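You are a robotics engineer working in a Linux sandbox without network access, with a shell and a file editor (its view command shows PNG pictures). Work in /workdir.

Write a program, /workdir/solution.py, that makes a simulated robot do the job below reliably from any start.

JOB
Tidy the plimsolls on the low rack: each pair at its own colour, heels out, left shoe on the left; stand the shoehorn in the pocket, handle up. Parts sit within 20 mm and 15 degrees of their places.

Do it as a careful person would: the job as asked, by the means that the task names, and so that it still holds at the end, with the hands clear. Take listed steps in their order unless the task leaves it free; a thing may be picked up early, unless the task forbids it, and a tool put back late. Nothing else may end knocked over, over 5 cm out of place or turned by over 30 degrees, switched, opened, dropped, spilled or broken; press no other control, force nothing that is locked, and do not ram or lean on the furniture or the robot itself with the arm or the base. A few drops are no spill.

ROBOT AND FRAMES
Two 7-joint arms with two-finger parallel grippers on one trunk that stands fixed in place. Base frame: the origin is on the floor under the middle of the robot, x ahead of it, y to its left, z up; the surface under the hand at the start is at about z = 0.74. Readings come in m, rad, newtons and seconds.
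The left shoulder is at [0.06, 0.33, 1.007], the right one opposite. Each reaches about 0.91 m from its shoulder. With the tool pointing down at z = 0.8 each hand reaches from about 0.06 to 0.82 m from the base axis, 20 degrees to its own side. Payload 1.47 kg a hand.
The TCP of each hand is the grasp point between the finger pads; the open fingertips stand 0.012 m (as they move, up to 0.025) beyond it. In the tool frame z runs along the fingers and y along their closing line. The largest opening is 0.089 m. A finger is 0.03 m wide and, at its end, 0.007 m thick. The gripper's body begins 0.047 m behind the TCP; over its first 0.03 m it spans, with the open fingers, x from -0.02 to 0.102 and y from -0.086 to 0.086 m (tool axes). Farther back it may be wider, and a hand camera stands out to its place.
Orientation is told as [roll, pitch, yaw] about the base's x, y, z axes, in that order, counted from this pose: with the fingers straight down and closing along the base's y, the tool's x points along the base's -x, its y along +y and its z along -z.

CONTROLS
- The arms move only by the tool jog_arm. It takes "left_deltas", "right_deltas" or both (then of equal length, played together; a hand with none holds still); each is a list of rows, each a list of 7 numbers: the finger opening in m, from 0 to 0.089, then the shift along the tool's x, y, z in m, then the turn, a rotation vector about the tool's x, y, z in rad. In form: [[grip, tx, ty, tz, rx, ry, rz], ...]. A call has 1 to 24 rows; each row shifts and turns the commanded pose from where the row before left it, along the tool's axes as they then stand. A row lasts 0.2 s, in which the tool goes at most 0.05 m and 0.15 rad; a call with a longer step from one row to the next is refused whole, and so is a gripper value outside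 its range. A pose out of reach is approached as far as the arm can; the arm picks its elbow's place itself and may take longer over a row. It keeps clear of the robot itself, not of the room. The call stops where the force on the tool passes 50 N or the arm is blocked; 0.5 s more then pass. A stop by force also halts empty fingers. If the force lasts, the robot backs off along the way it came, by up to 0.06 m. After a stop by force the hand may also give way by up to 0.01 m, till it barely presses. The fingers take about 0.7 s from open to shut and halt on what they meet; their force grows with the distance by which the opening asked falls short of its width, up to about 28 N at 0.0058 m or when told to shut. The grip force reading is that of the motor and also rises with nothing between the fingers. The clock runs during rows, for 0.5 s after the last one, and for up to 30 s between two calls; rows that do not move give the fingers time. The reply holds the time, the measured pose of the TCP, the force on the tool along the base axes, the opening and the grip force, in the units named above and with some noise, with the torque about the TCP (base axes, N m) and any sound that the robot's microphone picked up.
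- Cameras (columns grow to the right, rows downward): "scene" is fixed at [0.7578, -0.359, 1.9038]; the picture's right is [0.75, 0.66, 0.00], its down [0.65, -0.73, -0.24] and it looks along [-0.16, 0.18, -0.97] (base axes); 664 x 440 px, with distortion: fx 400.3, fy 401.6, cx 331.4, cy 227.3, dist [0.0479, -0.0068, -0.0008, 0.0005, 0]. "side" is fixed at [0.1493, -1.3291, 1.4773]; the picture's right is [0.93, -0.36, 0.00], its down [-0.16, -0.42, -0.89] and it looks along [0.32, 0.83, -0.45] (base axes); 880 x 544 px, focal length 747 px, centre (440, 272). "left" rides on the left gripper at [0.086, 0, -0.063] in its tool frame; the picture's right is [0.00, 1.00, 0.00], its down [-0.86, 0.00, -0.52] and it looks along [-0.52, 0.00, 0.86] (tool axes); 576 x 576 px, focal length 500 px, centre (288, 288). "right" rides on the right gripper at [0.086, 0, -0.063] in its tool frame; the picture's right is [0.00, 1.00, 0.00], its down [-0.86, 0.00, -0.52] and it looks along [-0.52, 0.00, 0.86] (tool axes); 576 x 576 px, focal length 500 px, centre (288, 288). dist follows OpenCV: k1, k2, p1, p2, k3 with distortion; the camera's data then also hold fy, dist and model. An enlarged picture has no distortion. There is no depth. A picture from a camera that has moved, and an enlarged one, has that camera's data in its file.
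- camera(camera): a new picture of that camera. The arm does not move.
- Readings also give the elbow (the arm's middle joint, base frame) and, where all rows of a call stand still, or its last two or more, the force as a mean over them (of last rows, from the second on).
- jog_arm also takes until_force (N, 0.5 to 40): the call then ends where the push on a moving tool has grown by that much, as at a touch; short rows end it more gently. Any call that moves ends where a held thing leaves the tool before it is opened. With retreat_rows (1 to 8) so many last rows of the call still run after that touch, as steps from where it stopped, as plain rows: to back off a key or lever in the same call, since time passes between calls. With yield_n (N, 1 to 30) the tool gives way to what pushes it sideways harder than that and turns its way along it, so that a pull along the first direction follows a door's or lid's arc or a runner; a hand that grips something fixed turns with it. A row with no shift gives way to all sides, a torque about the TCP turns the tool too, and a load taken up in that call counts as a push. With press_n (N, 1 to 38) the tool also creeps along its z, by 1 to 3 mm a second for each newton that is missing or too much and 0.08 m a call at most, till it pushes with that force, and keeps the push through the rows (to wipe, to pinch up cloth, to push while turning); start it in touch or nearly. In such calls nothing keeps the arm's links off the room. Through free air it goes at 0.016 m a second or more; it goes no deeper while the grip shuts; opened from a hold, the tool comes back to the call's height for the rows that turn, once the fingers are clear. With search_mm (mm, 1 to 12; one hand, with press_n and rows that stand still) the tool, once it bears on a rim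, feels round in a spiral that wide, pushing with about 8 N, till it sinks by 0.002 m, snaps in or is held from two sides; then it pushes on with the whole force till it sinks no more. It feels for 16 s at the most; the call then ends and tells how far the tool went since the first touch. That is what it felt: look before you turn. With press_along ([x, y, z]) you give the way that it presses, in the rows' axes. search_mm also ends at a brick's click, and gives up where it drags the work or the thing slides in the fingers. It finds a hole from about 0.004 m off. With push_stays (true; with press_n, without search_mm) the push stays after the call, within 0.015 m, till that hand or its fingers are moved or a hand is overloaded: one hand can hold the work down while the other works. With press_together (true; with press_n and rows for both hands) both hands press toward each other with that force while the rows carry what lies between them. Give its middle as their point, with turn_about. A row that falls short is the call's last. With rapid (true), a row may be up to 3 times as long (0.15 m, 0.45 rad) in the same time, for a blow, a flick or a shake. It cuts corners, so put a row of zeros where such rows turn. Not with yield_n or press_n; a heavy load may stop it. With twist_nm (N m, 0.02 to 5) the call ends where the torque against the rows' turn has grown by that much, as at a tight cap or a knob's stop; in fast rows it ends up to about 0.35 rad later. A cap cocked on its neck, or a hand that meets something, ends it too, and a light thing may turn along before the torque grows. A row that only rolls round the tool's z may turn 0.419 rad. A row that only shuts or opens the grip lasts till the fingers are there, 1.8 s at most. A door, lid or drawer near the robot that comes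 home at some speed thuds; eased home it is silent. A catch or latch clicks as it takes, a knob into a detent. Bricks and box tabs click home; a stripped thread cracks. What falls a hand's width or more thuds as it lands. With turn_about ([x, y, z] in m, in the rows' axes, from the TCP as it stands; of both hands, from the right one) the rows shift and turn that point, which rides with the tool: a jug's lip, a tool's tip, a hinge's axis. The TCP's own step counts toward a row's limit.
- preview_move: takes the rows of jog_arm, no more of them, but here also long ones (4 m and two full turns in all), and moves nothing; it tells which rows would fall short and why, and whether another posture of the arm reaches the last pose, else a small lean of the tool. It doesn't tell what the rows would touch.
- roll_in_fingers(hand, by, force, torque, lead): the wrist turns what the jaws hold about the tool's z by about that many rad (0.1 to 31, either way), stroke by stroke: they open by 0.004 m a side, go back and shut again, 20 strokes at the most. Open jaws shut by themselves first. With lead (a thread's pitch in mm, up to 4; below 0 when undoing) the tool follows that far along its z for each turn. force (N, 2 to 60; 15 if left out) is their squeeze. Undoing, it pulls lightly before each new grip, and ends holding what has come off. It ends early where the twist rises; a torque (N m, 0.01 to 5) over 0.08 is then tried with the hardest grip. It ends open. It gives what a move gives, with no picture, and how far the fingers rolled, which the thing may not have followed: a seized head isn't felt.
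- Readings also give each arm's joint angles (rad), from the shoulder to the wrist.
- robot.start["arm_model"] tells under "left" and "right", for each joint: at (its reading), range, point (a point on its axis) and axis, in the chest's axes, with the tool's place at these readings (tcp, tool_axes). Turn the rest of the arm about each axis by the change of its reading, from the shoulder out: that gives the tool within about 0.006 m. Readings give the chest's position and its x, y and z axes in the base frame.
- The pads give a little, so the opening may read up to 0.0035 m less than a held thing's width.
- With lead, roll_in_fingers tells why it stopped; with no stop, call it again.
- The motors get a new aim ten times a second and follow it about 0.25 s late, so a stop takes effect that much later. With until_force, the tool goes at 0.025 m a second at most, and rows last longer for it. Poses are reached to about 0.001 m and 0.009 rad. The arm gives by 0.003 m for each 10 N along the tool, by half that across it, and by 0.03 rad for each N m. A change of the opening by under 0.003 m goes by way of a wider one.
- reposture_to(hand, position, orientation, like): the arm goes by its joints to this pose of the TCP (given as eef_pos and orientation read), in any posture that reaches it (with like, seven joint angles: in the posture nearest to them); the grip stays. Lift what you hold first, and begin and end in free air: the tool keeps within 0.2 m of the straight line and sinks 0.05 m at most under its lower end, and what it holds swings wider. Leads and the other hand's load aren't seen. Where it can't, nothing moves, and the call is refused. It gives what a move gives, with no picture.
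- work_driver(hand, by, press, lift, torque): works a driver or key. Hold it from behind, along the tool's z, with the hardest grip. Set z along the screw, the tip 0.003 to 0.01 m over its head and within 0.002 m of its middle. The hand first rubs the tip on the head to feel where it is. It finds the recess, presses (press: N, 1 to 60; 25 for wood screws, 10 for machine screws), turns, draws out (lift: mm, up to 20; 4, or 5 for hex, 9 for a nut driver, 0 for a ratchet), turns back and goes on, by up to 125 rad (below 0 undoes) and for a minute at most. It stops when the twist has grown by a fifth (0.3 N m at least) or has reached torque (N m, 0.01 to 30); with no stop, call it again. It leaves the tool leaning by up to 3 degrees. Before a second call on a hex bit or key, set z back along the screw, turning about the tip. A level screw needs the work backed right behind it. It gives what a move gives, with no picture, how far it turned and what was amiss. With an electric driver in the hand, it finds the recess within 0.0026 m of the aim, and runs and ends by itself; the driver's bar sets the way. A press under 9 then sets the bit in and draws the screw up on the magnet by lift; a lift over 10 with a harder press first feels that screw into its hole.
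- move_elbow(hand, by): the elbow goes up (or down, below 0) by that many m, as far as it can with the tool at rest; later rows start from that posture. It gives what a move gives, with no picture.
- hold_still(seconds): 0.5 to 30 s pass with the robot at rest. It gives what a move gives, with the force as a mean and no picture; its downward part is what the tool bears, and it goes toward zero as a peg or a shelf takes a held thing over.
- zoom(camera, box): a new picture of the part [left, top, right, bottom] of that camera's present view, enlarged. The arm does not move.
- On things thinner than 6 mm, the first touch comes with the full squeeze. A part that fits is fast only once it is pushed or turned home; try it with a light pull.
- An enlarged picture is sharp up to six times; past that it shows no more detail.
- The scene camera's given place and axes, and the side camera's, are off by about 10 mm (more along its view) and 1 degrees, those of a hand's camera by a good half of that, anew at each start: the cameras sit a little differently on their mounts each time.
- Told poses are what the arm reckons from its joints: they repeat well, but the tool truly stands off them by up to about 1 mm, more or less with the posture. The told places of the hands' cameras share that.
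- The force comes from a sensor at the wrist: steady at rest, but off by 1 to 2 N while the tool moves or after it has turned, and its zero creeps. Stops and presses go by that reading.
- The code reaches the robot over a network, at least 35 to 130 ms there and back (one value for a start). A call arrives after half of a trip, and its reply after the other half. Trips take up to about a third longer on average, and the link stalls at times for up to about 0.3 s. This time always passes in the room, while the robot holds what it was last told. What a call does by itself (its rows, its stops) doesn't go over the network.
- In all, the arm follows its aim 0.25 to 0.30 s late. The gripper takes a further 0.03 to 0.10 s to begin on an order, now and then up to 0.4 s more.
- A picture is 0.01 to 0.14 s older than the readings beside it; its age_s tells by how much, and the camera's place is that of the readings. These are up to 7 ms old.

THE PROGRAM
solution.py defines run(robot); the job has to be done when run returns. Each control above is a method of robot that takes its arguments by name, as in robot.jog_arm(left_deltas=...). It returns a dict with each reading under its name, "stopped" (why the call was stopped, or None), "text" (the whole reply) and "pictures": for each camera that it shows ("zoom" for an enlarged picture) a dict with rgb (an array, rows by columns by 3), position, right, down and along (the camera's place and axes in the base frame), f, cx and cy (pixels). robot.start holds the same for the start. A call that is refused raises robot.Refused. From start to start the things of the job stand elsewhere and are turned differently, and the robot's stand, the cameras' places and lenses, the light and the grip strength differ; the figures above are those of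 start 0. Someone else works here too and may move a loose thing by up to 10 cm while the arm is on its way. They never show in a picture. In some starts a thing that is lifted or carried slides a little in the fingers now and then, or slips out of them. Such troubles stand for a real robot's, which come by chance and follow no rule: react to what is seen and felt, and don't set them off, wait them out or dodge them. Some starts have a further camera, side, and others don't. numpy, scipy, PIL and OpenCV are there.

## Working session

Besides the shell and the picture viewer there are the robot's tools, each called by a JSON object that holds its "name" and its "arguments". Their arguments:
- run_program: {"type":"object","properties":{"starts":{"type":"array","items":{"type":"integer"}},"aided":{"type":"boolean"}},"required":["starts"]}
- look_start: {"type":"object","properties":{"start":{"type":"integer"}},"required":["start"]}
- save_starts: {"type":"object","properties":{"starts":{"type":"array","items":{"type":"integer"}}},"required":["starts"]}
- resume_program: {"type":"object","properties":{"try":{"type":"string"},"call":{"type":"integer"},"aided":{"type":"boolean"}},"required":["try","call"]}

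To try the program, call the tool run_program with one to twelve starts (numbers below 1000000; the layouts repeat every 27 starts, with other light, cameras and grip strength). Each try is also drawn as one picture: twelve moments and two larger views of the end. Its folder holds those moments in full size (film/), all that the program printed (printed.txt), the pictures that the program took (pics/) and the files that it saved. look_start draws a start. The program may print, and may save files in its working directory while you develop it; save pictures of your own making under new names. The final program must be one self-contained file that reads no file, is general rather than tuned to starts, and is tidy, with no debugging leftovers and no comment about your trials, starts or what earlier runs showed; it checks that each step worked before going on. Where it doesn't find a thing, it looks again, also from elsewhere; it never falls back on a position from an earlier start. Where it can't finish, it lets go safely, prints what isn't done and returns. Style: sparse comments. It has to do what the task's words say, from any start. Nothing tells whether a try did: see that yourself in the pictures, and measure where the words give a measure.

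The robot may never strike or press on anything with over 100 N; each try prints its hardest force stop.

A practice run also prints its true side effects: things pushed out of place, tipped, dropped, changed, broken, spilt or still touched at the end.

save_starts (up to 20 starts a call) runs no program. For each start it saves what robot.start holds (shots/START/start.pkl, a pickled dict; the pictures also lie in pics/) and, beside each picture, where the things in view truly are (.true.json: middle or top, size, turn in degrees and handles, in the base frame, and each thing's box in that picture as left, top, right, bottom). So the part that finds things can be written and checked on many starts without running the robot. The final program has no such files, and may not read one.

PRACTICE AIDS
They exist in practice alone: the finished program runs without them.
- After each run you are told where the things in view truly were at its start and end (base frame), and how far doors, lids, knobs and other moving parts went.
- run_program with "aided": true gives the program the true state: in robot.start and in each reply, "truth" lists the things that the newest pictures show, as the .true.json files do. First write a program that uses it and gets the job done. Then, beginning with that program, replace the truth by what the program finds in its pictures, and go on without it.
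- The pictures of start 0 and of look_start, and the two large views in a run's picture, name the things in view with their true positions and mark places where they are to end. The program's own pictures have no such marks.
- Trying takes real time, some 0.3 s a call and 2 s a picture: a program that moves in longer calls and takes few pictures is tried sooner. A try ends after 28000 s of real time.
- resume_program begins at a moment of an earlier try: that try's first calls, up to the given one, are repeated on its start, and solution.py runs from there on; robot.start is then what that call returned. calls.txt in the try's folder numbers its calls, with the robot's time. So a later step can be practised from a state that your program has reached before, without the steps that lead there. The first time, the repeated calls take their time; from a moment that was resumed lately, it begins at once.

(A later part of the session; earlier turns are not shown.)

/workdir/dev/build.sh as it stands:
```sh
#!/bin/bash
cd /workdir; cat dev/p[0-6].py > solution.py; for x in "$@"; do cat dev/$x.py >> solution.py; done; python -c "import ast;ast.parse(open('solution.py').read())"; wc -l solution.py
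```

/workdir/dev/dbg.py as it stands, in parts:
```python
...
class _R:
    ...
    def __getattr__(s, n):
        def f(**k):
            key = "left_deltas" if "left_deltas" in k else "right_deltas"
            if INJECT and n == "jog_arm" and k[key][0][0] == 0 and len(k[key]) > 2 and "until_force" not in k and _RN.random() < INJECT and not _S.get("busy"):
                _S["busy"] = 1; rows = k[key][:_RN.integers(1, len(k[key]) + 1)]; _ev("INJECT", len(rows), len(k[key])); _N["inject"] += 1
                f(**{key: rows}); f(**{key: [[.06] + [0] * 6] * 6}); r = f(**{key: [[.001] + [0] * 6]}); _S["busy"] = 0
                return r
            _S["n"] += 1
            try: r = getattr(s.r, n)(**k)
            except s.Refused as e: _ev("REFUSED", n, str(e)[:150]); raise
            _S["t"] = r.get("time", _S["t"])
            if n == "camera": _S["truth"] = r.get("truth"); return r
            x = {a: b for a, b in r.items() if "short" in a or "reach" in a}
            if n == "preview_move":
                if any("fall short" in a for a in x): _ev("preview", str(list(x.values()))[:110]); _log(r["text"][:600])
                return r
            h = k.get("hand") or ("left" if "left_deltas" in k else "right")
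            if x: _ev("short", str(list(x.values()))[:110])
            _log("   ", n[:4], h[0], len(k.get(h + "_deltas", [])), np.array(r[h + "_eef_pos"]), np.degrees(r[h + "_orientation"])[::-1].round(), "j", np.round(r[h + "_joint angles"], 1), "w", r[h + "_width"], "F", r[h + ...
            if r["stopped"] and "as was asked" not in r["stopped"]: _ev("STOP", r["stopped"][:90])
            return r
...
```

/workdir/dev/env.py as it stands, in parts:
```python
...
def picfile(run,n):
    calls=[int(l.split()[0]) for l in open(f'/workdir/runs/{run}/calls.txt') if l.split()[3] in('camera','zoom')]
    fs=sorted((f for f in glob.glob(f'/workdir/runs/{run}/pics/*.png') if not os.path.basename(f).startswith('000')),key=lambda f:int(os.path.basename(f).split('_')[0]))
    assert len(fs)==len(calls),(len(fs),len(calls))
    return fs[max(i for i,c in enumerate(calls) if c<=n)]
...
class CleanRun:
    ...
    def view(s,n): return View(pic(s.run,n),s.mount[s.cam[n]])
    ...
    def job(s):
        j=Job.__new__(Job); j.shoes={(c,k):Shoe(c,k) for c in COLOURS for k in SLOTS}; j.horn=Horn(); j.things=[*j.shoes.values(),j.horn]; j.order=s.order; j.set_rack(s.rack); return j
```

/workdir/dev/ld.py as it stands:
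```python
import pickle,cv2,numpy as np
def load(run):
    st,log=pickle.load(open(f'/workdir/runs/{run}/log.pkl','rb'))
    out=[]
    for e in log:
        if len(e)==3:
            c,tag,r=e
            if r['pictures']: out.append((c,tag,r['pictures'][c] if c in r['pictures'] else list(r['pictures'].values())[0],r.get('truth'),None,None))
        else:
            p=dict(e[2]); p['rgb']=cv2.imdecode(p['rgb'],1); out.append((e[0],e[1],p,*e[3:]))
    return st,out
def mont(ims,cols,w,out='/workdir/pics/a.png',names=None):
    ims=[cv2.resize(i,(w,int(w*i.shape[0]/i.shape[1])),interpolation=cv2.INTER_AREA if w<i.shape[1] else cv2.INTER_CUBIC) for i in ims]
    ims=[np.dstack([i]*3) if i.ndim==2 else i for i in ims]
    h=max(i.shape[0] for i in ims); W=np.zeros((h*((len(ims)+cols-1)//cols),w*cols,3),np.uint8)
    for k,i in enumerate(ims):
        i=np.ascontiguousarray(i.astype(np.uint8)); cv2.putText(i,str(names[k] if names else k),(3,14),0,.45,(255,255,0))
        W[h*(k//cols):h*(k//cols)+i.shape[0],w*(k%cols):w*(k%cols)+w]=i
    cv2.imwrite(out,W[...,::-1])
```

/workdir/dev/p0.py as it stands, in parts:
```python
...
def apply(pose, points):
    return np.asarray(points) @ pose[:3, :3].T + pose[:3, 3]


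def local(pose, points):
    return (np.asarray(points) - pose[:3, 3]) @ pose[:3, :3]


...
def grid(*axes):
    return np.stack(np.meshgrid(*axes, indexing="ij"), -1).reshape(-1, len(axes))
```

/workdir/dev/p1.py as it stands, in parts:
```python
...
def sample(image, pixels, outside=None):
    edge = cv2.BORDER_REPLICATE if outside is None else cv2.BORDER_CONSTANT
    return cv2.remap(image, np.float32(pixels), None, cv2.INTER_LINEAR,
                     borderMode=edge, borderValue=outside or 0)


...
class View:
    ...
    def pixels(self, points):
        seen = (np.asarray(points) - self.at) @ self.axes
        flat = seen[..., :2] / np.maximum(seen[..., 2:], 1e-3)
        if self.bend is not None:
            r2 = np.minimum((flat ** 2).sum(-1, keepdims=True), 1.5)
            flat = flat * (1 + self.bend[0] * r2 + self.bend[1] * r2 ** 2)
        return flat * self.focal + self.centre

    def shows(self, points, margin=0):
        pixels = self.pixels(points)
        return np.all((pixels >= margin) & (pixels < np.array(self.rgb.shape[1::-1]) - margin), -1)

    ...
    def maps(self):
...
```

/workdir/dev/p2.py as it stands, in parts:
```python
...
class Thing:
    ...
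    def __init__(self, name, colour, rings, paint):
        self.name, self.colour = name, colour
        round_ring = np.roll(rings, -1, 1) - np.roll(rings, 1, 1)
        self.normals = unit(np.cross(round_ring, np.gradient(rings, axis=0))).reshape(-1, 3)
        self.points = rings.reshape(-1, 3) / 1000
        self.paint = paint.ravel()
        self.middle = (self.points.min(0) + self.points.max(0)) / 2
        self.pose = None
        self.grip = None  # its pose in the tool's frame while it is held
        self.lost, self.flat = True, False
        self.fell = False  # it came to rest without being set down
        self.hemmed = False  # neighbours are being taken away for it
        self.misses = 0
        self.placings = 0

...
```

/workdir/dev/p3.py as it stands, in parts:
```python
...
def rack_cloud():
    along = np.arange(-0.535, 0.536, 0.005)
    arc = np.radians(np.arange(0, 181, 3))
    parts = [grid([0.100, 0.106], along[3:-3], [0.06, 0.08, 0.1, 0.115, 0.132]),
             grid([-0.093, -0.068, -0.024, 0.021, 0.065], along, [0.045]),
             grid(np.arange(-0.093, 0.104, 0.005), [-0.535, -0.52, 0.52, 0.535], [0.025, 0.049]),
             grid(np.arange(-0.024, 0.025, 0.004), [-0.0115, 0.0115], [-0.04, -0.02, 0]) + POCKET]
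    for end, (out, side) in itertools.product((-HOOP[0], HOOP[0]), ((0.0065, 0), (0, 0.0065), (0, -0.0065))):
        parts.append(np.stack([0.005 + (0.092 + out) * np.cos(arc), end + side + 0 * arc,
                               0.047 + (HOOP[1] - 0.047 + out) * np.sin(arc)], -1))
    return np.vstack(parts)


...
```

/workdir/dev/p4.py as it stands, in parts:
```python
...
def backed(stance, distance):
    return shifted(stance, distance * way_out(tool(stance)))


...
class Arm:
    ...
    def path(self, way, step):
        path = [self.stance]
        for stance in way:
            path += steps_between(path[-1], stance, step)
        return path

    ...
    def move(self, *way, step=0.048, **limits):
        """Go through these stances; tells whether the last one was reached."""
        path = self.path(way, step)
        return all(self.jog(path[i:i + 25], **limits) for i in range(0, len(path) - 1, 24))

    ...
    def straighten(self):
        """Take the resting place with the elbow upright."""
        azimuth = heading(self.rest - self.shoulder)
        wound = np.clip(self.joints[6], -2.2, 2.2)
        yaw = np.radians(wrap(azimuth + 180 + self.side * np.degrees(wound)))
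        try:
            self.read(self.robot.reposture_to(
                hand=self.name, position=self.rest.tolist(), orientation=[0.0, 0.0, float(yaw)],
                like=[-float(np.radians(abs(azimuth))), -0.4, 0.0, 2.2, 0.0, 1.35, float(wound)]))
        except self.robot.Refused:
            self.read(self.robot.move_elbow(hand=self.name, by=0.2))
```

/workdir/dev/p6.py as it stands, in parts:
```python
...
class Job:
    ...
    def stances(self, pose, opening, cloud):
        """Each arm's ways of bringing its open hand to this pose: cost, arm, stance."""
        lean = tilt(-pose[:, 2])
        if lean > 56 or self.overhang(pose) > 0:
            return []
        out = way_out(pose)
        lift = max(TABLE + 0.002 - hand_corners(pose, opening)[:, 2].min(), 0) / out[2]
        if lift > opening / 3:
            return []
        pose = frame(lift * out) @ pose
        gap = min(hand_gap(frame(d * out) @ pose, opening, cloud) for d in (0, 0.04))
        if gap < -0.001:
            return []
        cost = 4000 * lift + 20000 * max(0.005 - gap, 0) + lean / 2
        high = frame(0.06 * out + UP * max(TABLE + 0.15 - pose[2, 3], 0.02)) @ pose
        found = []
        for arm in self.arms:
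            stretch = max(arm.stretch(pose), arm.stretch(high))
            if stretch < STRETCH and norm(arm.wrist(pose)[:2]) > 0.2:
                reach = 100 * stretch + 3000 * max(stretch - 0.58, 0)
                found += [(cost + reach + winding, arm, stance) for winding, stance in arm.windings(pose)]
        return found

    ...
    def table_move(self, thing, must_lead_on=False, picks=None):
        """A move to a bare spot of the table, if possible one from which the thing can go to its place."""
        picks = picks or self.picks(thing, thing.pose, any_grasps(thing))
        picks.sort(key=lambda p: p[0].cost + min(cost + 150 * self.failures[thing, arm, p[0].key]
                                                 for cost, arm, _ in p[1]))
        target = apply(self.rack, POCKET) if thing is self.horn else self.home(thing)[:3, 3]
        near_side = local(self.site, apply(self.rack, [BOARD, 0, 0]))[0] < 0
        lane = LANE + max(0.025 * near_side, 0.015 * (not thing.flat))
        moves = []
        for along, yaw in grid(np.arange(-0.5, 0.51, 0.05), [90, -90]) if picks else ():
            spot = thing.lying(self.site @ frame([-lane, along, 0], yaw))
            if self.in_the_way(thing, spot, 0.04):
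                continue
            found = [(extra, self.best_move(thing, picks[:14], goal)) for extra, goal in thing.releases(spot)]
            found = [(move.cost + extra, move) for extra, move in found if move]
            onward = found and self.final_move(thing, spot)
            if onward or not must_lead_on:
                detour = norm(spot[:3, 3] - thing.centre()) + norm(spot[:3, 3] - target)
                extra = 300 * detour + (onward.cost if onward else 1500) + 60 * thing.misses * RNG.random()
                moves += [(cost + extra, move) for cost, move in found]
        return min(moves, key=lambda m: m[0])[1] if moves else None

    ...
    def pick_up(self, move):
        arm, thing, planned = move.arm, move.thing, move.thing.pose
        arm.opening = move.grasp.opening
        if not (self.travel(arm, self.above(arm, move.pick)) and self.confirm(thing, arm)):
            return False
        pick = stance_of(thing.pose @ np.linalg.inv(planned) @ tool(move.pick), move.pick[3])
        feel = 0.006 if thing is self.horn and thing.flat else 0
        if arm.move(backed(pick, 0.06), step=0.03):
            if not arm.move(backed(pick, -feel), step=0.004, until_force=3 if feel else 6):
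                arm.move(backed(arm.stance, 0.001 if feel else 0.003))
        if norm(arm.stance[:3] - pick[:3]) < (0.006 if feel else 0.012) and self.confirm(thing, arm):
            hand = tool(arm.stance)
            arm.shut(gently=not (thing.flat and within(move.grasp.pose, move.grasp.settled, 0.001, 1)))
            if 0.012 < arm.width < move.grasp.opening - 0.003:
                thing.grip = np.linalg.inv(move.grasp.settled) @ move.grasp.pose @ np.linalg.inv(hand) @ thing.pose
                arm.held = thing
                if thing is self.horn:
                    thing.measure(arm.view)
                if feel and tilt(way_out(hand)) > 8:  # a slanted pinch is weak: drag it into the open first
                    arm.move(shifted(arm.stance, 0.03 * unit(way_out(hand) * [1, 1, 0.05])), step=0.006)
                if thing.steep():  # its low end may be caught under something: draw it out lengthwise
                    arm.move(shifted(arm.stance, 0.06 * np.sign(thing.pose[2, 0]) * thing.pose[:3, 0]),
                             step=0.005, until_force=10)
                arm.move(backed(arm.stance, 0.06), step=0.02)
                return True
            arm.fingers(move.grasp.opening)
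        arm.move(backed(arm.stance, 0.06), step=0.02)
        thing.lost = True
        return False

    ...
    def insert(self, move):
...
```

View /workdir/pics/a.png

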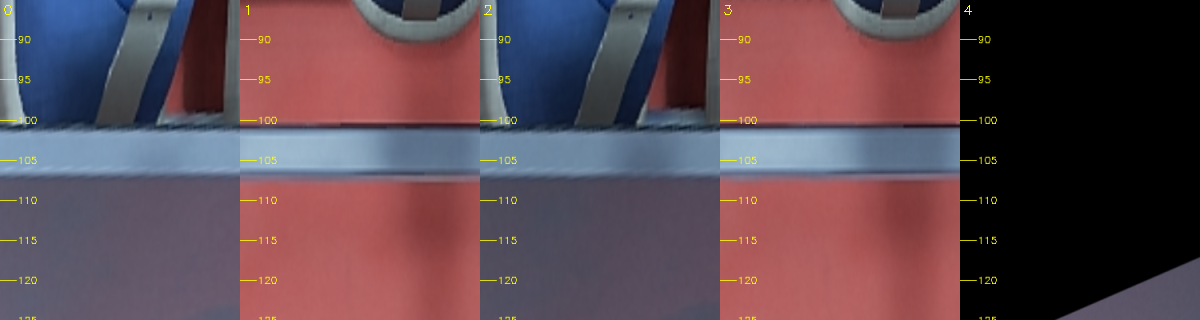

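```bash
cd /workdir; python3 - <<'E'
import sys; sys.path.insert(0,'dev'); from sub import *
sub('p3','grid([0.100, 0.106], along[3:-3]','grid([0.100, 0.1075], along[3:-3]')
sub('p6','for d in (0, 0.04))','for d in (0, 0.025, 0.05))')
sub('p6','''        arm.move(backed(arm.stance, 0.06), step=0.02)
        thing.lost = True
        return False
''','''        arm.move(backed(arm.stance, 0.06), step=0.02)
        thing.lost, thing.hemmed = True, thing.misses > 0
        return False
''')
sub('p2','# neighbours are being taken away for it','# it needs more room before it can go to its place')
E
cd dev; cat > q12.py <<'E'
from env import *
for run in ('032_start42011','032_start45007','032_start43017','032_start21035'):
    R=CleanRun(run); j=R.job(); es=[]
    for n in R.calls[2:14]:
        v=R.view(n); y=local(j.site,v.at)[1]; xs=np.arange(-.15,-.45,-.001); P=apply(j.site,grid(xs,y+np.linspace(-.05,.05,11),[0])); ok=v.shows(P).reshape(len(xs),-1).all(1)
        r=np.median(sample(v.maps['red'],v.pixels(P).reshape(len(xs),-1,2),0),1); k=np.flatnonzero((r<100)&ok)
        if len(k): es.append(round(xs[k[0]],3))
    print(run,np.array(es))
E
python3 q12.py; python3 g7.py 25 26
```

```text
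032_start42011 [-0.247 -0.15  -0.15  -0.249 -0.15  -0.15  -0.15  -0.15 ]
032_start45007 [-0.15  -0.15  -0.249 -0.205 -0.15  -0.15  -0.248]
032_start43017 [-0.227 -0.226 -0.15  -0.162 -0.228]
032_start21035 [-0.287]
25 17 True l_llr_lrrrr_rrr_rrl_ll 401 26 horn [-0.204 -0.14 ] -97 relay right (0.032, 0, 0, 0) 159 [-0.2 -0. ] 90 final left (0.058, 0, 48, 0) 130
26 17 True l_llllr_rlr_rrr_rrl_ll 450 26 horn [-0.151 -0.436] -92 relay right (0.032, 0, 0, 22) 224 [-0.2 -0.1] -91 final left (0.058, 0, 48, 0) 242
```

```bash
cd /workdir; python3 - <<'E'
import sys; sys.path.insert(0,'dev'); from sub import *
sub('p6','0.025 * near_side','0.029 * near_side')
for run in ('030_start21035','032_start21035'):
    L=[l.split() for l in open(f'runs/{run}/calls.txt')]; t=0; o=[]
    for l in L:
        k=l[3]; d=float(l[1])-t; t=float(l[1])
        o.append({'camera':'c','preview_move':'\n#%s P'%l[0],'reposture_to':'REPO'}.get(k,'%.1f'%d))
    print(' '.join(o)); print()
E
```

```text
c 3.3 3.2 c 4.5 c 2.8 c 2.5 c 3.0 c 2.0 c 3.0 c 3.0 3.7 c 3.0 c 2.5 c 3.8 c 2.3 c 3.1 c 3.9 c 3.1 c 3.0 c 3.5 c 3.1 c 3.1 c 4.9 c 3.1 c 3.1 c 4.1 c 3.0 c 9.1 REPO 
#54 P 2.6 c 1.1 3.8 c 1.9 1.2 4.2 c 2.3 3.5 1.9 1.2 1.4 c 
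#70 P 5.4 2.6 c 1.2 3.6 c 1.6 1.2 5.4 0.8 c 1.4 3.5 1.2 1.2 1.1 c 
#88 P 5.4 c 1.0 3.8 c 1.8 1.7 5.7 0.8 c 1.3 3.5 1.0 1.2 1.0 c 
#105 P 1.6 c 1.2 3.8 c 1.6 1.2 4.8 c 1.3 3.5 1.0 1.2 1.0 c 
#121 P 2.6 c 1.1 3.8 c 1.9 1.2 2.4 c 1.3 3.6 1.2 1.2 1.0 c 4.1 
#138 P 4.6 c 1.1 3.8 c 1.8 1.3 5.5 c 1.6 3.4 1.0 1.2 1.0 c 
#154 P 3.3 c 1.5 3.8 c 1.5 1.2 4.4 c 1.3 3.5 1.0 2.0 1.0 c 
#170 P 2.8 c 1.1 3.9 c 1.8 1.3 3.6 c 2.3 3.6 1.8 1.2 1.4 c 
#186 P 3.4 c 1.0 3.8 c 1.7 1.4 5.4 0.8 c 1.4 3.5 1.2 1.2 1.0 c 
#203 P 3.4 c 1.5 3.6 c 1.1 1.2 3.6 c 1.3 3.5 1.2 1.2 1.1 c 
#219 P 5.5 c 1.9 3.8 c 1.8 1.2 3.4 c 2.3 3.5 1.2 1.2 1.5 c 
#235 P 3.2 c 1.1 3.6 c 1.6 1.2 5.4 0.8 c 1.4 3.4 1.3 1.2 1.0 c 
#252 P 3.0 c 1.5 3.6 c 1.8 1.2 3.6 c 1.3 3.5 1.2 1.2 1.0 c 6.3 
#269 P 3.6 c 1.1 3.6 c 1.6 1.2 3.4 c 1.5 3.5 1.2 1.2 1.6 c 
#285 P 5.4 2.7 c 1.2 3.6 c 1.7 1.2 5.4 0.8 c 1.3 3.6 1.0 1.2 1.0 c 
#303 P 3.0 c 1.5 3.8 c 1.8 1.2 3.6 c 1.3 3.6 1.2 1.2 1.0 c 2.1 c 2.0 c 2.6 3.6 c 2.9 c 2.3 4.7 c 2.5 REPO 2.0 c 3.1 c 3.1 c 
#339 P 5.2 c 1.7 4.2 1.0 c 1.4 1.2 3.7 2.4 c 1.2 5.9 c 4.0 2.4 3.0 1.3 2.3 c 3.9 c 3.0 REPO 2.3 c 2.1 c 2.6 3.0 c 2.1 c 2.4

c 3.3 3.2 c 3.7 c 2.2 c 2.4 c 3.1 c 2.1 c 3.0 c 2.8 2.9 c 2.5 c 2.5 c 3.0 c 2.4 c 3.1 c 3.2 c 3.1 c 3.0 c 3.1 c 3.1 c 3.1 c 3.4 c 3.1 c 
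#46 P 5.2 c 1.1 3.8 c 1.7 1.2 4.1 c 1.5 3.5 1.2 1.2 1.6 c 
#62 P 5.4 2.6 c 1.0 3.6 c 1.8 1.2 5.5 0.8 c 1.4 3.5 1.0 1.2 1.0 c 
#80 P 5.4 c 1.1 3.7 c 1.6 1.2 5.4 0.8 c 2.0 3.6 1.8 1.2 1.0 c 
#97 P 1.4 c 1.1 3.8 c 1.8 1.2 4.9 c 1.3 3.5 1.2 1.2 1.0 c 2.7 REPO 
#115 P 3.0 c 1.1 3.8 c 1.6 1.2 2.4 c 1.3 3.6 1.2 1.2 1.0 c 4.4 
#132 P 4.6 c 1.1 3.8 c 1.7 1.2 4.8 c 1.3 3.5 1.2 1.2 1.0 c 
#148 P 3.2 c 1.4 4.0 0.8 c 1.3 1.6 c 3.1 c 
#160 P 3.4 c 1.4 3.6 c 1.6 1.2 3.8 c 1.4 3.5 1.2 1.2 1.0 c 
#176 P 2.2 c 1.1 3.8 c 1.6 1.3 3.6 c 1.5 3.6 1.2 1.2 1.4 c 
#192 P 3.4 c 1.0 3.8 c 1.8 1.2 5.4 0.8 c 1.3 3.6 1.2 1.2 1.0 c 
#209 P 3.4 c 1.4 3.8 c 1.6 1.2 3.6 c 1.3 3.6 1.2 1.3 1.0 c 
#225 P 5.4 c 1.1 3.8 c 1.6 1.2 3.4 c 1.5 3.6 1.1 1.2 1.5 c 
#241 P 3.2 c 1.0 3.8 c 1.8 1.2 5.4 0.8 c 1.2 3.6 1.2 1.2 1.0 c 
#258 P 3.0 c 1.4 3.8 c 1.8 1.3 3.6 c 1.3 3.7 1.1 1.2 1.0 c 4.7 
#275 P 3.6 c 1.1 3.8 c 2.0 1.2 3.4 c 1.5 3.6 1.0 1.2 1.4 c 
#291 P 5.4 2.7 c 1.0 3.8 c 1.8 1.2 5.4 0.8 c 1.3 3.6 1.2 1.2 1.0 c 
#309 P 3.0 c 1.5 3.8 c 1.6 1.2 3.6 c 1.3 3.5 1.2 1.2 1.0 c 1.9 c 2.2 c 2.6 3.2 c 2.0 c 2.2 4.8 c 2.6 REPO 2.0 c 3.0 c 3.1 c 
#345 P 5.2 c 1.6 4.2 0.8 c 1.4 1.2 3.7 2.6 c 1.0 5.9 c 3.7 2.4 3.0 1.2 2.2 c 3.8 c 2.9 REPO 2.2 c 2.2 c 2.8 3.8 c 2.8 c 2.3
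```

```bash
cd /workdir && dev/build.sh && wc solution.py && python -m pyflakes solution.py 2>&1 | head; awk 'length>120' solution.py | head; cat solution.py | sed -n 1,420p
```

```text
1614 solution.py
 1614  8906 76638 solution.py
python3.13: No module named pyflakes
"""Sort the plimsolls on the low rack and stand the shoehorn in its pocket."""
import itertools
from collections import Counter, namedtuple
from contextlib import suppress
from functools import cached_property

import cv2
import numpy as np
from scipy.ndimage import map_coordinates, minimum_filter1d
from scipy.optimize import least_squares
from scipy.spatial import KDTree
from scipy.spatial.transform import Rotation

TABLE = 0.74
UP = np.array([0.0, 0.0, 1.0])
RNG = np.random.default_rng(0)


class Stuck(Exception):
    """A step could not be done."""


# ---------------------------------------------------------------- geometry

def norm(v):
    return np.linalg.norm(v, axis=-1)


def unit(v):
    return v / (norm(v)[..., None] + 1e-12)


def wrap(degrees):
    return (degrees + 180) % 360 - 180


def heading(v):
    return np.degrees(np.arctan2(v[1], v[0]))


def frame(at=(0, 0, 0), yaw=0, pitch=0, roll=0):
    angles = np.radians([yaw, pitch, roll])
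    (cy, cp, cr), (sy, sp, sr) = np.cos(angles), np.sin(angles)
    return np.array([[cy * cp, cy * sp * sr - sy * cr, cy * sp * cr + sy * sr, at[0]],
                     [sy * cp, sy * sp * sr + cy * cr, sy * sp * cr - cy * sr, at[1]],
                     [-sp, cp * sr, cp * cr, at[2]],
                     [0, 0, 0, 1]])


def apply(pose, points):
    return np.asarray(points) @ pose[:3, :3].T + pose[:3, 3]


def local(pose, points):
    return (np.asarray(points) - pose[:3, 3]) @ pose[:3, :3]


def apart(a, b):
    """Distance in metres and angle in degrees between two poses."""
    cos = (np.sum(a[:3, :3] * b[:3, :3]) - 1) / 2
    return norm(a[:3, 3] - b[:3, 3]), np.degrees(np.arccos(np.clip(cos, -1, 1)))


def within(a, b, metres, degrees):
    distance, angle = apart(a, b)
    return distance < metres and angle < degrees


def tilt(axis):
    return np.degrees(np.arccos(np.clip(axis[2], -1, 1)))


def first(options):
    return next(filter(None, options), None)


def grid(*axes):
    return np.stack(np.meshgrid(*axes, indexing="ij"), -1).reshape(-1, len(axes))


# ---------------------------------------------------------------- pictures

COLOURS = ("yellow", "blue", "pink", "green", "orange", "white")
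TINTS = {  # hue in degrees, saturation
    "yellow": (57, 0.68), "blue": (215, 0.70), "pink": (322, 0.33), "green": (140, 0.62),
    "orange": (29, 0.72), "white": (170, 0.07), "red": (358, 0.58), "purple": (265, 0.58),
    "steel": (222, 0.32),
}
GLYPHS = {  # outlines in percent of the label
    "L": [[(34.5, 8), (51.3, 8), (51.3, 78), (68.5, 78), (68.5, 92), (34.5, 92)]],
    "R": [[(30.3, 8), (59, 8), (67, 12), (70.5, 23), (69.5, 42), (62.5, 48), (69, 54), (70, 62),
           (70, 92), (53.7, 92), (53.5, 56), (46.8, 53), (46.8, 92), (30.3, 92)],
          [(46.8, 22.5), (54.4, 24), (54.4, 38), (46.8, 39.5)]],
}
Letter = namedtuple("Letter", "side at span paper around")


def chroma(hue, saturation):
    return np.stack([saturation * np.cos(np.radians(hue)), saturation * np.sin(np.radians(hue))], -1)


def hue_and_saturation(rgb):
    return cv2.split(cv2.cvtColor(np.float32(rgb), cv2.COLOR_RGB2HSV))[:2]


def tints(rgb):
    """Soft membership of each pixel in each of the TINTS."""
    centres = np.float32([chroma(*t) for t in TINTS.values()])
    near = 2 * np.tensordot(centres, chroma(*hue_and_saturation(rgb)), (1, 2))
    near -= (centres ** 2).sum(1)[:, None, None]
    weights = np.exp(np.maximum(near - near.max(0), -0.3) / 0.015)
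    return dict(zip(TINTS, weights / weights.sum(0)))


def sample(image, pixels, outside=None):
    edge = cv2.BORDER_REPLICATE if outside is None else cv2.BORDER_CONSTANT
    return cv2.remap(image, np.float32(pixels), None, cv2.INTER_LINEAR,
                     borderMode=edge, borderValue=outside or 0)


def blob_frame(mask):
    """Affine map from a round blob of unit spread to this one."""
    m = cv2.moments(mask)
    spread, axes = np.linalg.eigh(np.array([[m["mu20"], m["mu11"]], [m["mu11"], m["mu02"]]]) / m["m00"])
    out = np.eye(3)
    out[:2, :2] = axes * np.sqrt(np.maximum(spread, 0.01)) @ axes.T
    out[:2, 2] = m["m10"] / m["m00"], m["m01"] / m["m00"]
    return out


class Glyph:
    def __init__(self, side):
        ink = np.zeros((400, 400), np.uint8)
        cv2.fillPoly(ink, [np.int32(np.array(o) * 4) for o in GLYPHS[side]], 1)
        ink = cv2.resize(np.float32(ink[10:-10, 50:-50]), (30, 38), interpolation=cv2.INTER_AREA)
        self.side = side
        self.tile = cv2.GaussianBlur(1 - ink, (0, 0), 0.7)
        back = np.linalg.inv(blob_frame(ink))
        self.turns = np.array([frame(yaw=a)[:3, :3] @ back for a in range(0, 360, 10)])
        spots = grid(range(0, 30, 2), range(0, 38, 2), [1])
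        self.spots = spots @ self.turns.transpose(0, 2, 1)
        shades = self.tile[spots[:, 1], spots[:, 0]]
        self.shades = unit(shades - shades.mean())

    def match(self, patch, blob):
        shades = sample(patch, self.spots @ blob[:2].T)
        likeness = unit(shades - shades.mean(1, keepdims=True)) @ self.shades
        if likeness.max() < 0.85:
            return None
        warp = np.float32(blob @ self.turns[likeness.argmax()])[:2]
        try:
            likeness, warp = cv2.findTransformECC(self.tile, patch, warp, cv2.MOTION_AFFINE,
                                                  (3, 30, 1e-4), None, 1)
        except cv2.error:
            return None
        return (likeness, self.side, warp @ [14.5, 18.5, 1], warp[:, :2] * 40) if likeness > 0.93 else None


ALPHABET = [Glyph(side) for side in GLYPHS]


class View:
    """A picture with its camera; `mount` is the camera's offset from its told place."""

    def __init__(self, picture, mount=np.zeros(6)):
        self.rgb = np.ascontiguousarray(picture["rgb"])
        self.focal = np.array([picture["f"], picture.get("fy", picture["f"])])
        self.centre = np.array([picture["cx"], picture["cy"]]) - 0.5
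        self.bend = picture.get("dist")
        u, _, vt = np.linalg.svd(np.array([picture["right"], picture["down"], picture["along"]]).T)
        self.told = u @ vt, np.array(picture["position"])
        self.remount(mount)

    def remount(self, mount):
        axes, at = self.told
        self.at = at + axes @ mount[:3]
        self.axes = axes @ Rotation.from_rotvec(mount[3:]).as_matrix()

    def pixels(self, points):
        seen = (np.asarray(points) - self.at) @ self.axes
        flat = seen[..., :2] / np.maximum(seen[..., 2:], 1e-3)
        if self.bend is not None:
            r2 = np.minimum((flat ** 2).sum(-1, keepdims=True), 1.5)
            flat = flat * (1 + self.bend[0] * r2 + self.bend[1] * r2 ** 2)
        return flat * self.focal + self.centre

    def shows(self, points, margin=0):
        pixels = self.pixels(points)
        return np.all((pixels >= margin) & (pixels < np.array(self.rgb.shape[1::-1]) - margin), -1)

    def rays(self, pixels):
        flat = (np.asarray(pixels) - self.centre) / self.focal
        return unit(flat @ self.axes[:, :2].T + self.axes[:, 2])

    def on_plane(self, pixels, point, normal=UP):
        rays = self.rays(pixels)
        return self.at + rays * ((point - self.at) @ normal / (rays @ normal))[..., None]

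    def colour_at(self, pixels):
        seen = chroma(*hue_and_saturation(np.median(sample(self.rgb, pixels[None]), 1, keepdims=True)))[0, 0]
        return min(COLOURS, key=lambda name: norm(seen - chroma(*TINTS[name])))

    @cached_property
    def maps(self):
        rgb = cv2.GaussianBlur(self.rgb, (0, 0), 0.8)
        maps = tints(rgb)
        grey = maps["white"] + maps["steel"]
        light = rgb.max(2) / np.float32(np.percentile(rgb.max(2), 80))
        maps["dark"] = np.clip((0.30 + 0.25 * grey - light) / 0.15, 0, 1)
        maps["white"] = maps["white"] * (1 - maps["dark"])
        hue, saturation = hue_and_saturation(rgb)
        glare = (abs(hue - 252) < 18) & (saturation > 0.15) & (light > 0.8) & (cv2.blur(maps["purple"], (41, 41)) > 0.1)
        maps["glossy purple"] = np.maximum(maps["purple"], glare)
        return {name: np.uint8(255 * m) for name, m in maps.items()}

    @cached_property
    def letters(self):
        grey = cv2.GaussianBlur(np.float32(self.rgb.max(2)), (0, 0), 0.6)
        paper = cv2.morphologyEx(grey, cv2.MORPH_CLOSE, np.ones((31, 31)))
        _, blobs, boxes, _ = cv2.connectedComponentsWithStats(np.uint8((grey < 0.62 * paper) & (paper > 45)))
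        found = []
        for i, (x, y, w, h, area) in enumerate(boxes):
            if not 35 < area < 9000 or max(w, h) > 190 or y == 0:
                continue
            corner = max(x - 30, 0), max(y - 30, 0)
            window = slice(corner[1], y + h + 30), slice(corner[0], x + w + 30)
            blob = blob_frame(np.uint8(blobs[window] == i))
            if np.linalg.cond(blob[:2, :2]) > 7 or not 6 < area / np.linalg.det(blob) < 12.3:
                continue
            patch = grey[window]
            if area > 1200:  # from close by, the hand's shadow falls across it
                patch = cv2.GaussianBlur(patch / (paper[window] + 1), (0, 0), area ** 0.5 / 40)
            matches = [m for m in (glyph.match(patch, blob) for glyph in ALPHABET) if m]
            if matches:
                _, side, at, span = max(matches, key=lambda m: m[0])
                at = at + corner
                found.append(Letter(side, at, span,
                                    self.colour_at(at + grid([-0.34, 0.34], [-0.3, -0.1, 0.1, 0.3]) @ span.T),
                                    self.colour_at(at + grid([-0.63, 0, 0.63], [-0.7, -0.6, 0.6, 0.7]) @ span.T)))
        return found


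# ---------------------------------------------------------------- shoes and shoehorn

SHOE_LINES = np.array([  # a right shoe in mm: x, middle, half width, top of the sole, top
    [-87, -84, -78, -68, -55, -25, 0, 25, 42, 58, 72, 82, 88],
    [1, 1, 1, 1, 0, -1, -1, 0, 1.5, 2.5, 3.5, 3.5, 4],
    [6, 14, 21, 26, 27, 26, 28.5, 32, 32, 28.5, 22, 13, 3],
    [16, 16, 16, 16, 16, 16, 15, 13, 12, 12, 13, 14, 14],
    [18, 32, 58, 60, 61, 61, 60, 47, 39, 35, 30, 23, 16]])
HORN_LINES = np.array([  # from the blade's tip to the ring in mm: x, half width, half thickness
    [-87.5, -87, -85, -80, -70, -39, 4, 12, 22, 60, 68, 76, 84, 87.5],
    [2, 7, 12, 15.5, 17, 17.5, 8, 7, 8.5, 10, 8.5, 11.5, 8, 2],
    [0.5, 2, 2.5, 3, 3, 3, 4, 6, 8, 9, 6, 3, 3, 0.5]])
LABELS = {  # middle, rightward and downward side of the label on a shoe
    "L": np.array([[54, -1.8, 35.3], [-0.6, -19.1, 0.8], [-20.2, 1.9, 2.9]]) / 1000,
    "R": np.array([[54, 2.0, 35.4], [-0.2, -20.3, 0.2], [-20.3, -1.8, 3.5]]) / 1000,
}


def swung(slide):
    """A shift along the tool's x and z, and a swing about the pinch."""
    return frame([slide[0], 0, slide[1] + 0.012], pitch=slide[2]) @ frame([0, 0, -0.012])


class Thing:
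    """A loose thing: rings of surface points, the tint of each, and where it was last seen."""

    def __init__(self, name, colour, rings, paint):
        self.name, self.colour = name, colour
        round_ring = np.roll(rings, -1, 1) - np.roll(rings, 1, 1)
        self.normals = unit(np.cross(round_ring, np.gradient(rings, axis=0))).reshape(-1, 3)
        self.points = rings.reshape(-1, 3) / 1000
        self.paint = paint.ravel()
        self.middle = (self.points.min(0) + self.points.max(0)) / 2
        self.pose = None
        self.grip = None  # its pose in the tool's frame while it is held
        self.lost, self.flat = True, False
        self.fell = False  # it came to rest without being set down
        self.hemmed = False  # it needs more room before it can go to its place
        self.misses = 0
        self.placings = 0

    def cloud(self):
        return apply(self.pose, self.points)

    def centre(self):
        return apply(self.pose, self.middle)

    def steep(self):
        return abs(tilt(self.pose[:, 0]) - 90) > 20

    def found(self, pose, flat):
        self.pose, self.flat, self.lost = pose, flat, False

    def rolled(self, pose, roll):
        """That pose rolled about the thing's length, with its lowest point as low as before."""
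        turned = pose @ frame(self.middle, roll=roll) @ frame(-self.middle)
        return frame(UP * (apply(pose, self.points)[:, 2].min() - apply(turned, self.points)[:, 2].min())) @ turned


class Shoe(Thing):
    def __init__(self, colour, side):
        self.side = side
        x = np.r_[-87, -84:-77:2, -73:83:5, 85, 88][:, None]
        middle, half, sole, top = (np.interp(x, SHOE_LINES[0], line) for line in SHOE_LINES[1:])
        across = np.array([0.17, 0.5, 0.82, 0.98, 1, 1, 0.92, 0.91, 0.88, 0.82, 0.72, 0.57, 0.37, 0.13])
        rise = np.array([-1, -1, -1, -0.8, -0.5, -0.2, 0.08, 0.25, 0.42, 0.58, 0.73, 0.86, 0.95, 1])
        across, rise = np.r_[across, -across[::-1]], np.r_[rise, rise[::-1]]
        y = half * across
        z = sole + rise * np.where(rise > 0, top - sole, sole)
        z = np.minimum(z, np.interp(x, [-76, -55, -30, -25], [58, 47, 51, 61]))
        x = x + 0 * y
        paint = np.select(
            [rise + 0 * x == -1, rise + 0 * x < 0,
             (x > -71) & (x < -29) & (abs(y) < 12),
             (x > 44) & (x < 64) & (abs(y) < 10),
             (x > -8) & (x < 36) & (abs(y) < 14) | (x > -8) & (x < 18) & (z > 24) | (x < -74) & (abs(y) < 7)],
            ["gum", "white", "dark", "mixed", "mixed"], colour)
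        y = y + (middle if side == "R" else -middle)
        super().__init__(f"{colour} {side} plimsoll", colour, np.stack([x, y, z], -1), paint)

    def lying(self, spot):
        return spot

    def matched(self, pose):
        self.found(pose, flat=False)

    def releases(self, spot):
        """Costs and poses of letting go at that spot; from a small roll it rights itself."""
        for roll in [0] if self.flat else [0, 40, -40, 62, -62]:
            yield 3 * abs(roll), self.rolled(spot @ frame([0, -0.0004 * roll, 0]), roll)
        for roll in [] if self.flat else [110, -110, 135, -135]:
            yield 1000 + 3 * abs(roll), self.rolled(spot, roll)

    def pose_from(self, view, letter, level):
        """Its pose if it stands flat at that level, and how badly the label's shape fits that."""
        middle, right, down = LABELS[self.side]
        at = view.on_plane(letter.at, UP * (level + middle[2]))
        ends = letter.at + np.array([letter.span.T, -letter.span.T]) / 2
        normal = UP
        for _ in range(3):
            sides = np.subtract(*view.on_plane(ends, at, normal))
            turn = (sides[:, :2] @ [1, 1j] / (np.array([right, down])[:, :2] @ [1, 1j])) @ [1, 2]
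            pose = frame(at, np.angle(turn, deg=True))
            normal = pose[:3, :3] @ unit(np.cross(down, right))
        return pose @ frame(-middle), norm(sides @ pose[:3, :3] - [right, down]).max() / norm(down)

    def label_due(self, view, pose):
        """Whether the view ought to show the whole of its label."""
        middle, _, down = LABELS[self.side]
        ends = apply(pose, [middle + down / 2, middle - down / 2])
        return self.flat and self.misses < 3 and view.shows(ends, 25).all() and tilt(unit(view.at - ends[0])) < 40

    def slide(self, view, hand, width):
        """How it has slid between the pads, or None; the label that tells it narrows with the squeeze."""
        middle, right, down = LABELS[self.side]
        sides = np.array([right * width / 0.0505, down])

        def errors(slide, letter):
            ends = view.pixels(apply(hand @ swung(slide) @ self.grip, middle + np.array([sides, -sides]) / 2))
            return np.r_[(ends.mean((0, 1)) - letter.at) / [25, 3],
                         (np.diag(ends[0] - ends[1]) - np.diag(letter.span)) / norm(letter.span.T) / 0.04,
                         slide / [0.008, 0.008, 60]]

        fits = [least_squares(errors, [0, 0, swing], x_scale=[0.001, 0.001, 1], args=[letter])
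                for letter in view.letters if letter.side == self.side and letter.paper == "white"
                for swing in (0, 40, -40)]
        best = min(fits, key=lambda fit: fit.cost, default=None)
        if best and best.cost < 12:
            return best.x
        return None if self.label_due(view, hand @ self.grip) else np.zeros(3)


class Horn(Thing):
    def __init__(self):
        x = np.r_[-87.5, -87, -85, -80:85:5, 85, 87.5][:, None]
        half, thick = (np.interp(x, HORN_LINES[0], line) for line in HORN_LINES[1:])
        angle = np.radians(np.arange(0, 360, 20))
        angle = np.arctan2(np.sqrt(thick) * np.sin(angle), np.sqrt(half) * np.cos(angle))
        rings = np.stack([x + 0 * angle, half * np.cos(angle), thick * np.sin(angle)], -1)
        super().__init__("shoehorn", "glossy purple", rings, np.full(angle.shape, "glossy purple"))
        self.widths = None

    def measure(self, view):
        """Note its outline as it lies on the table between the fingers."""
        self.widths = HORN_LINES[0] / 1000, HORN_LINES[1] / 500
        edges = blade_edges(view, view.maps["red"] < 100)
        if edges is not None:
            along, widths = blade_widths(view, edges, self.pose)
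            plausible = abs(widths - np.interp(along, *self.widths)) < 0.008
            if plausible.mean() > 0.8:
                self.widths = along[plausible], widths[plausible]

    def regauge(self, view, hand):
        """Correct its grip where the outline shows that it has slid between the pads."""
        edges = blade_edges(view, view.maps["purple"] > 127)
        if edges is None:
            return False

        def slid(s):
            return self.grip @ frame([0.055 + s[0], 0, s[1]], pitch=s[2]) @ frame([-0.055, 0, 0])

        def errors(s):
            along, widths = blade_widths(view, edges, hand @ slid(s))
            return np.r_[widths * (1 + s[3]) - np.interp(along, *self.widths), [s[1] / 20, s[3] / 500] * 20]

        fit = min((least_squares(errors, [0, 0, pitch, 0], x_scale=[0.001, 0.001, 1, 0.01],
                                 loss="soft_l1", f_scale=0.0003) for pitch in (0, -20, 20)), key=lambda f: f.cost)
        if np.median(abs(fit.fun)) > 0.001:
            return False
        if norm(apply(slid(fit.x), self.points[0]) - apply(self.grip, self.points[0])) > 0.0055:
            self.grip = slid(fit.x)
        return True

    def lying(self, spot):
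        return spot @ frame([0, 0, 0.007], pitch=-2)

    def matched(self, pose):
        flat = pose[2, 3] < TABLE + 0.014 and abs(tilt(pose[:, 0]) - 88) < 8 and abs(pose[2, 2]) > 0.5
```

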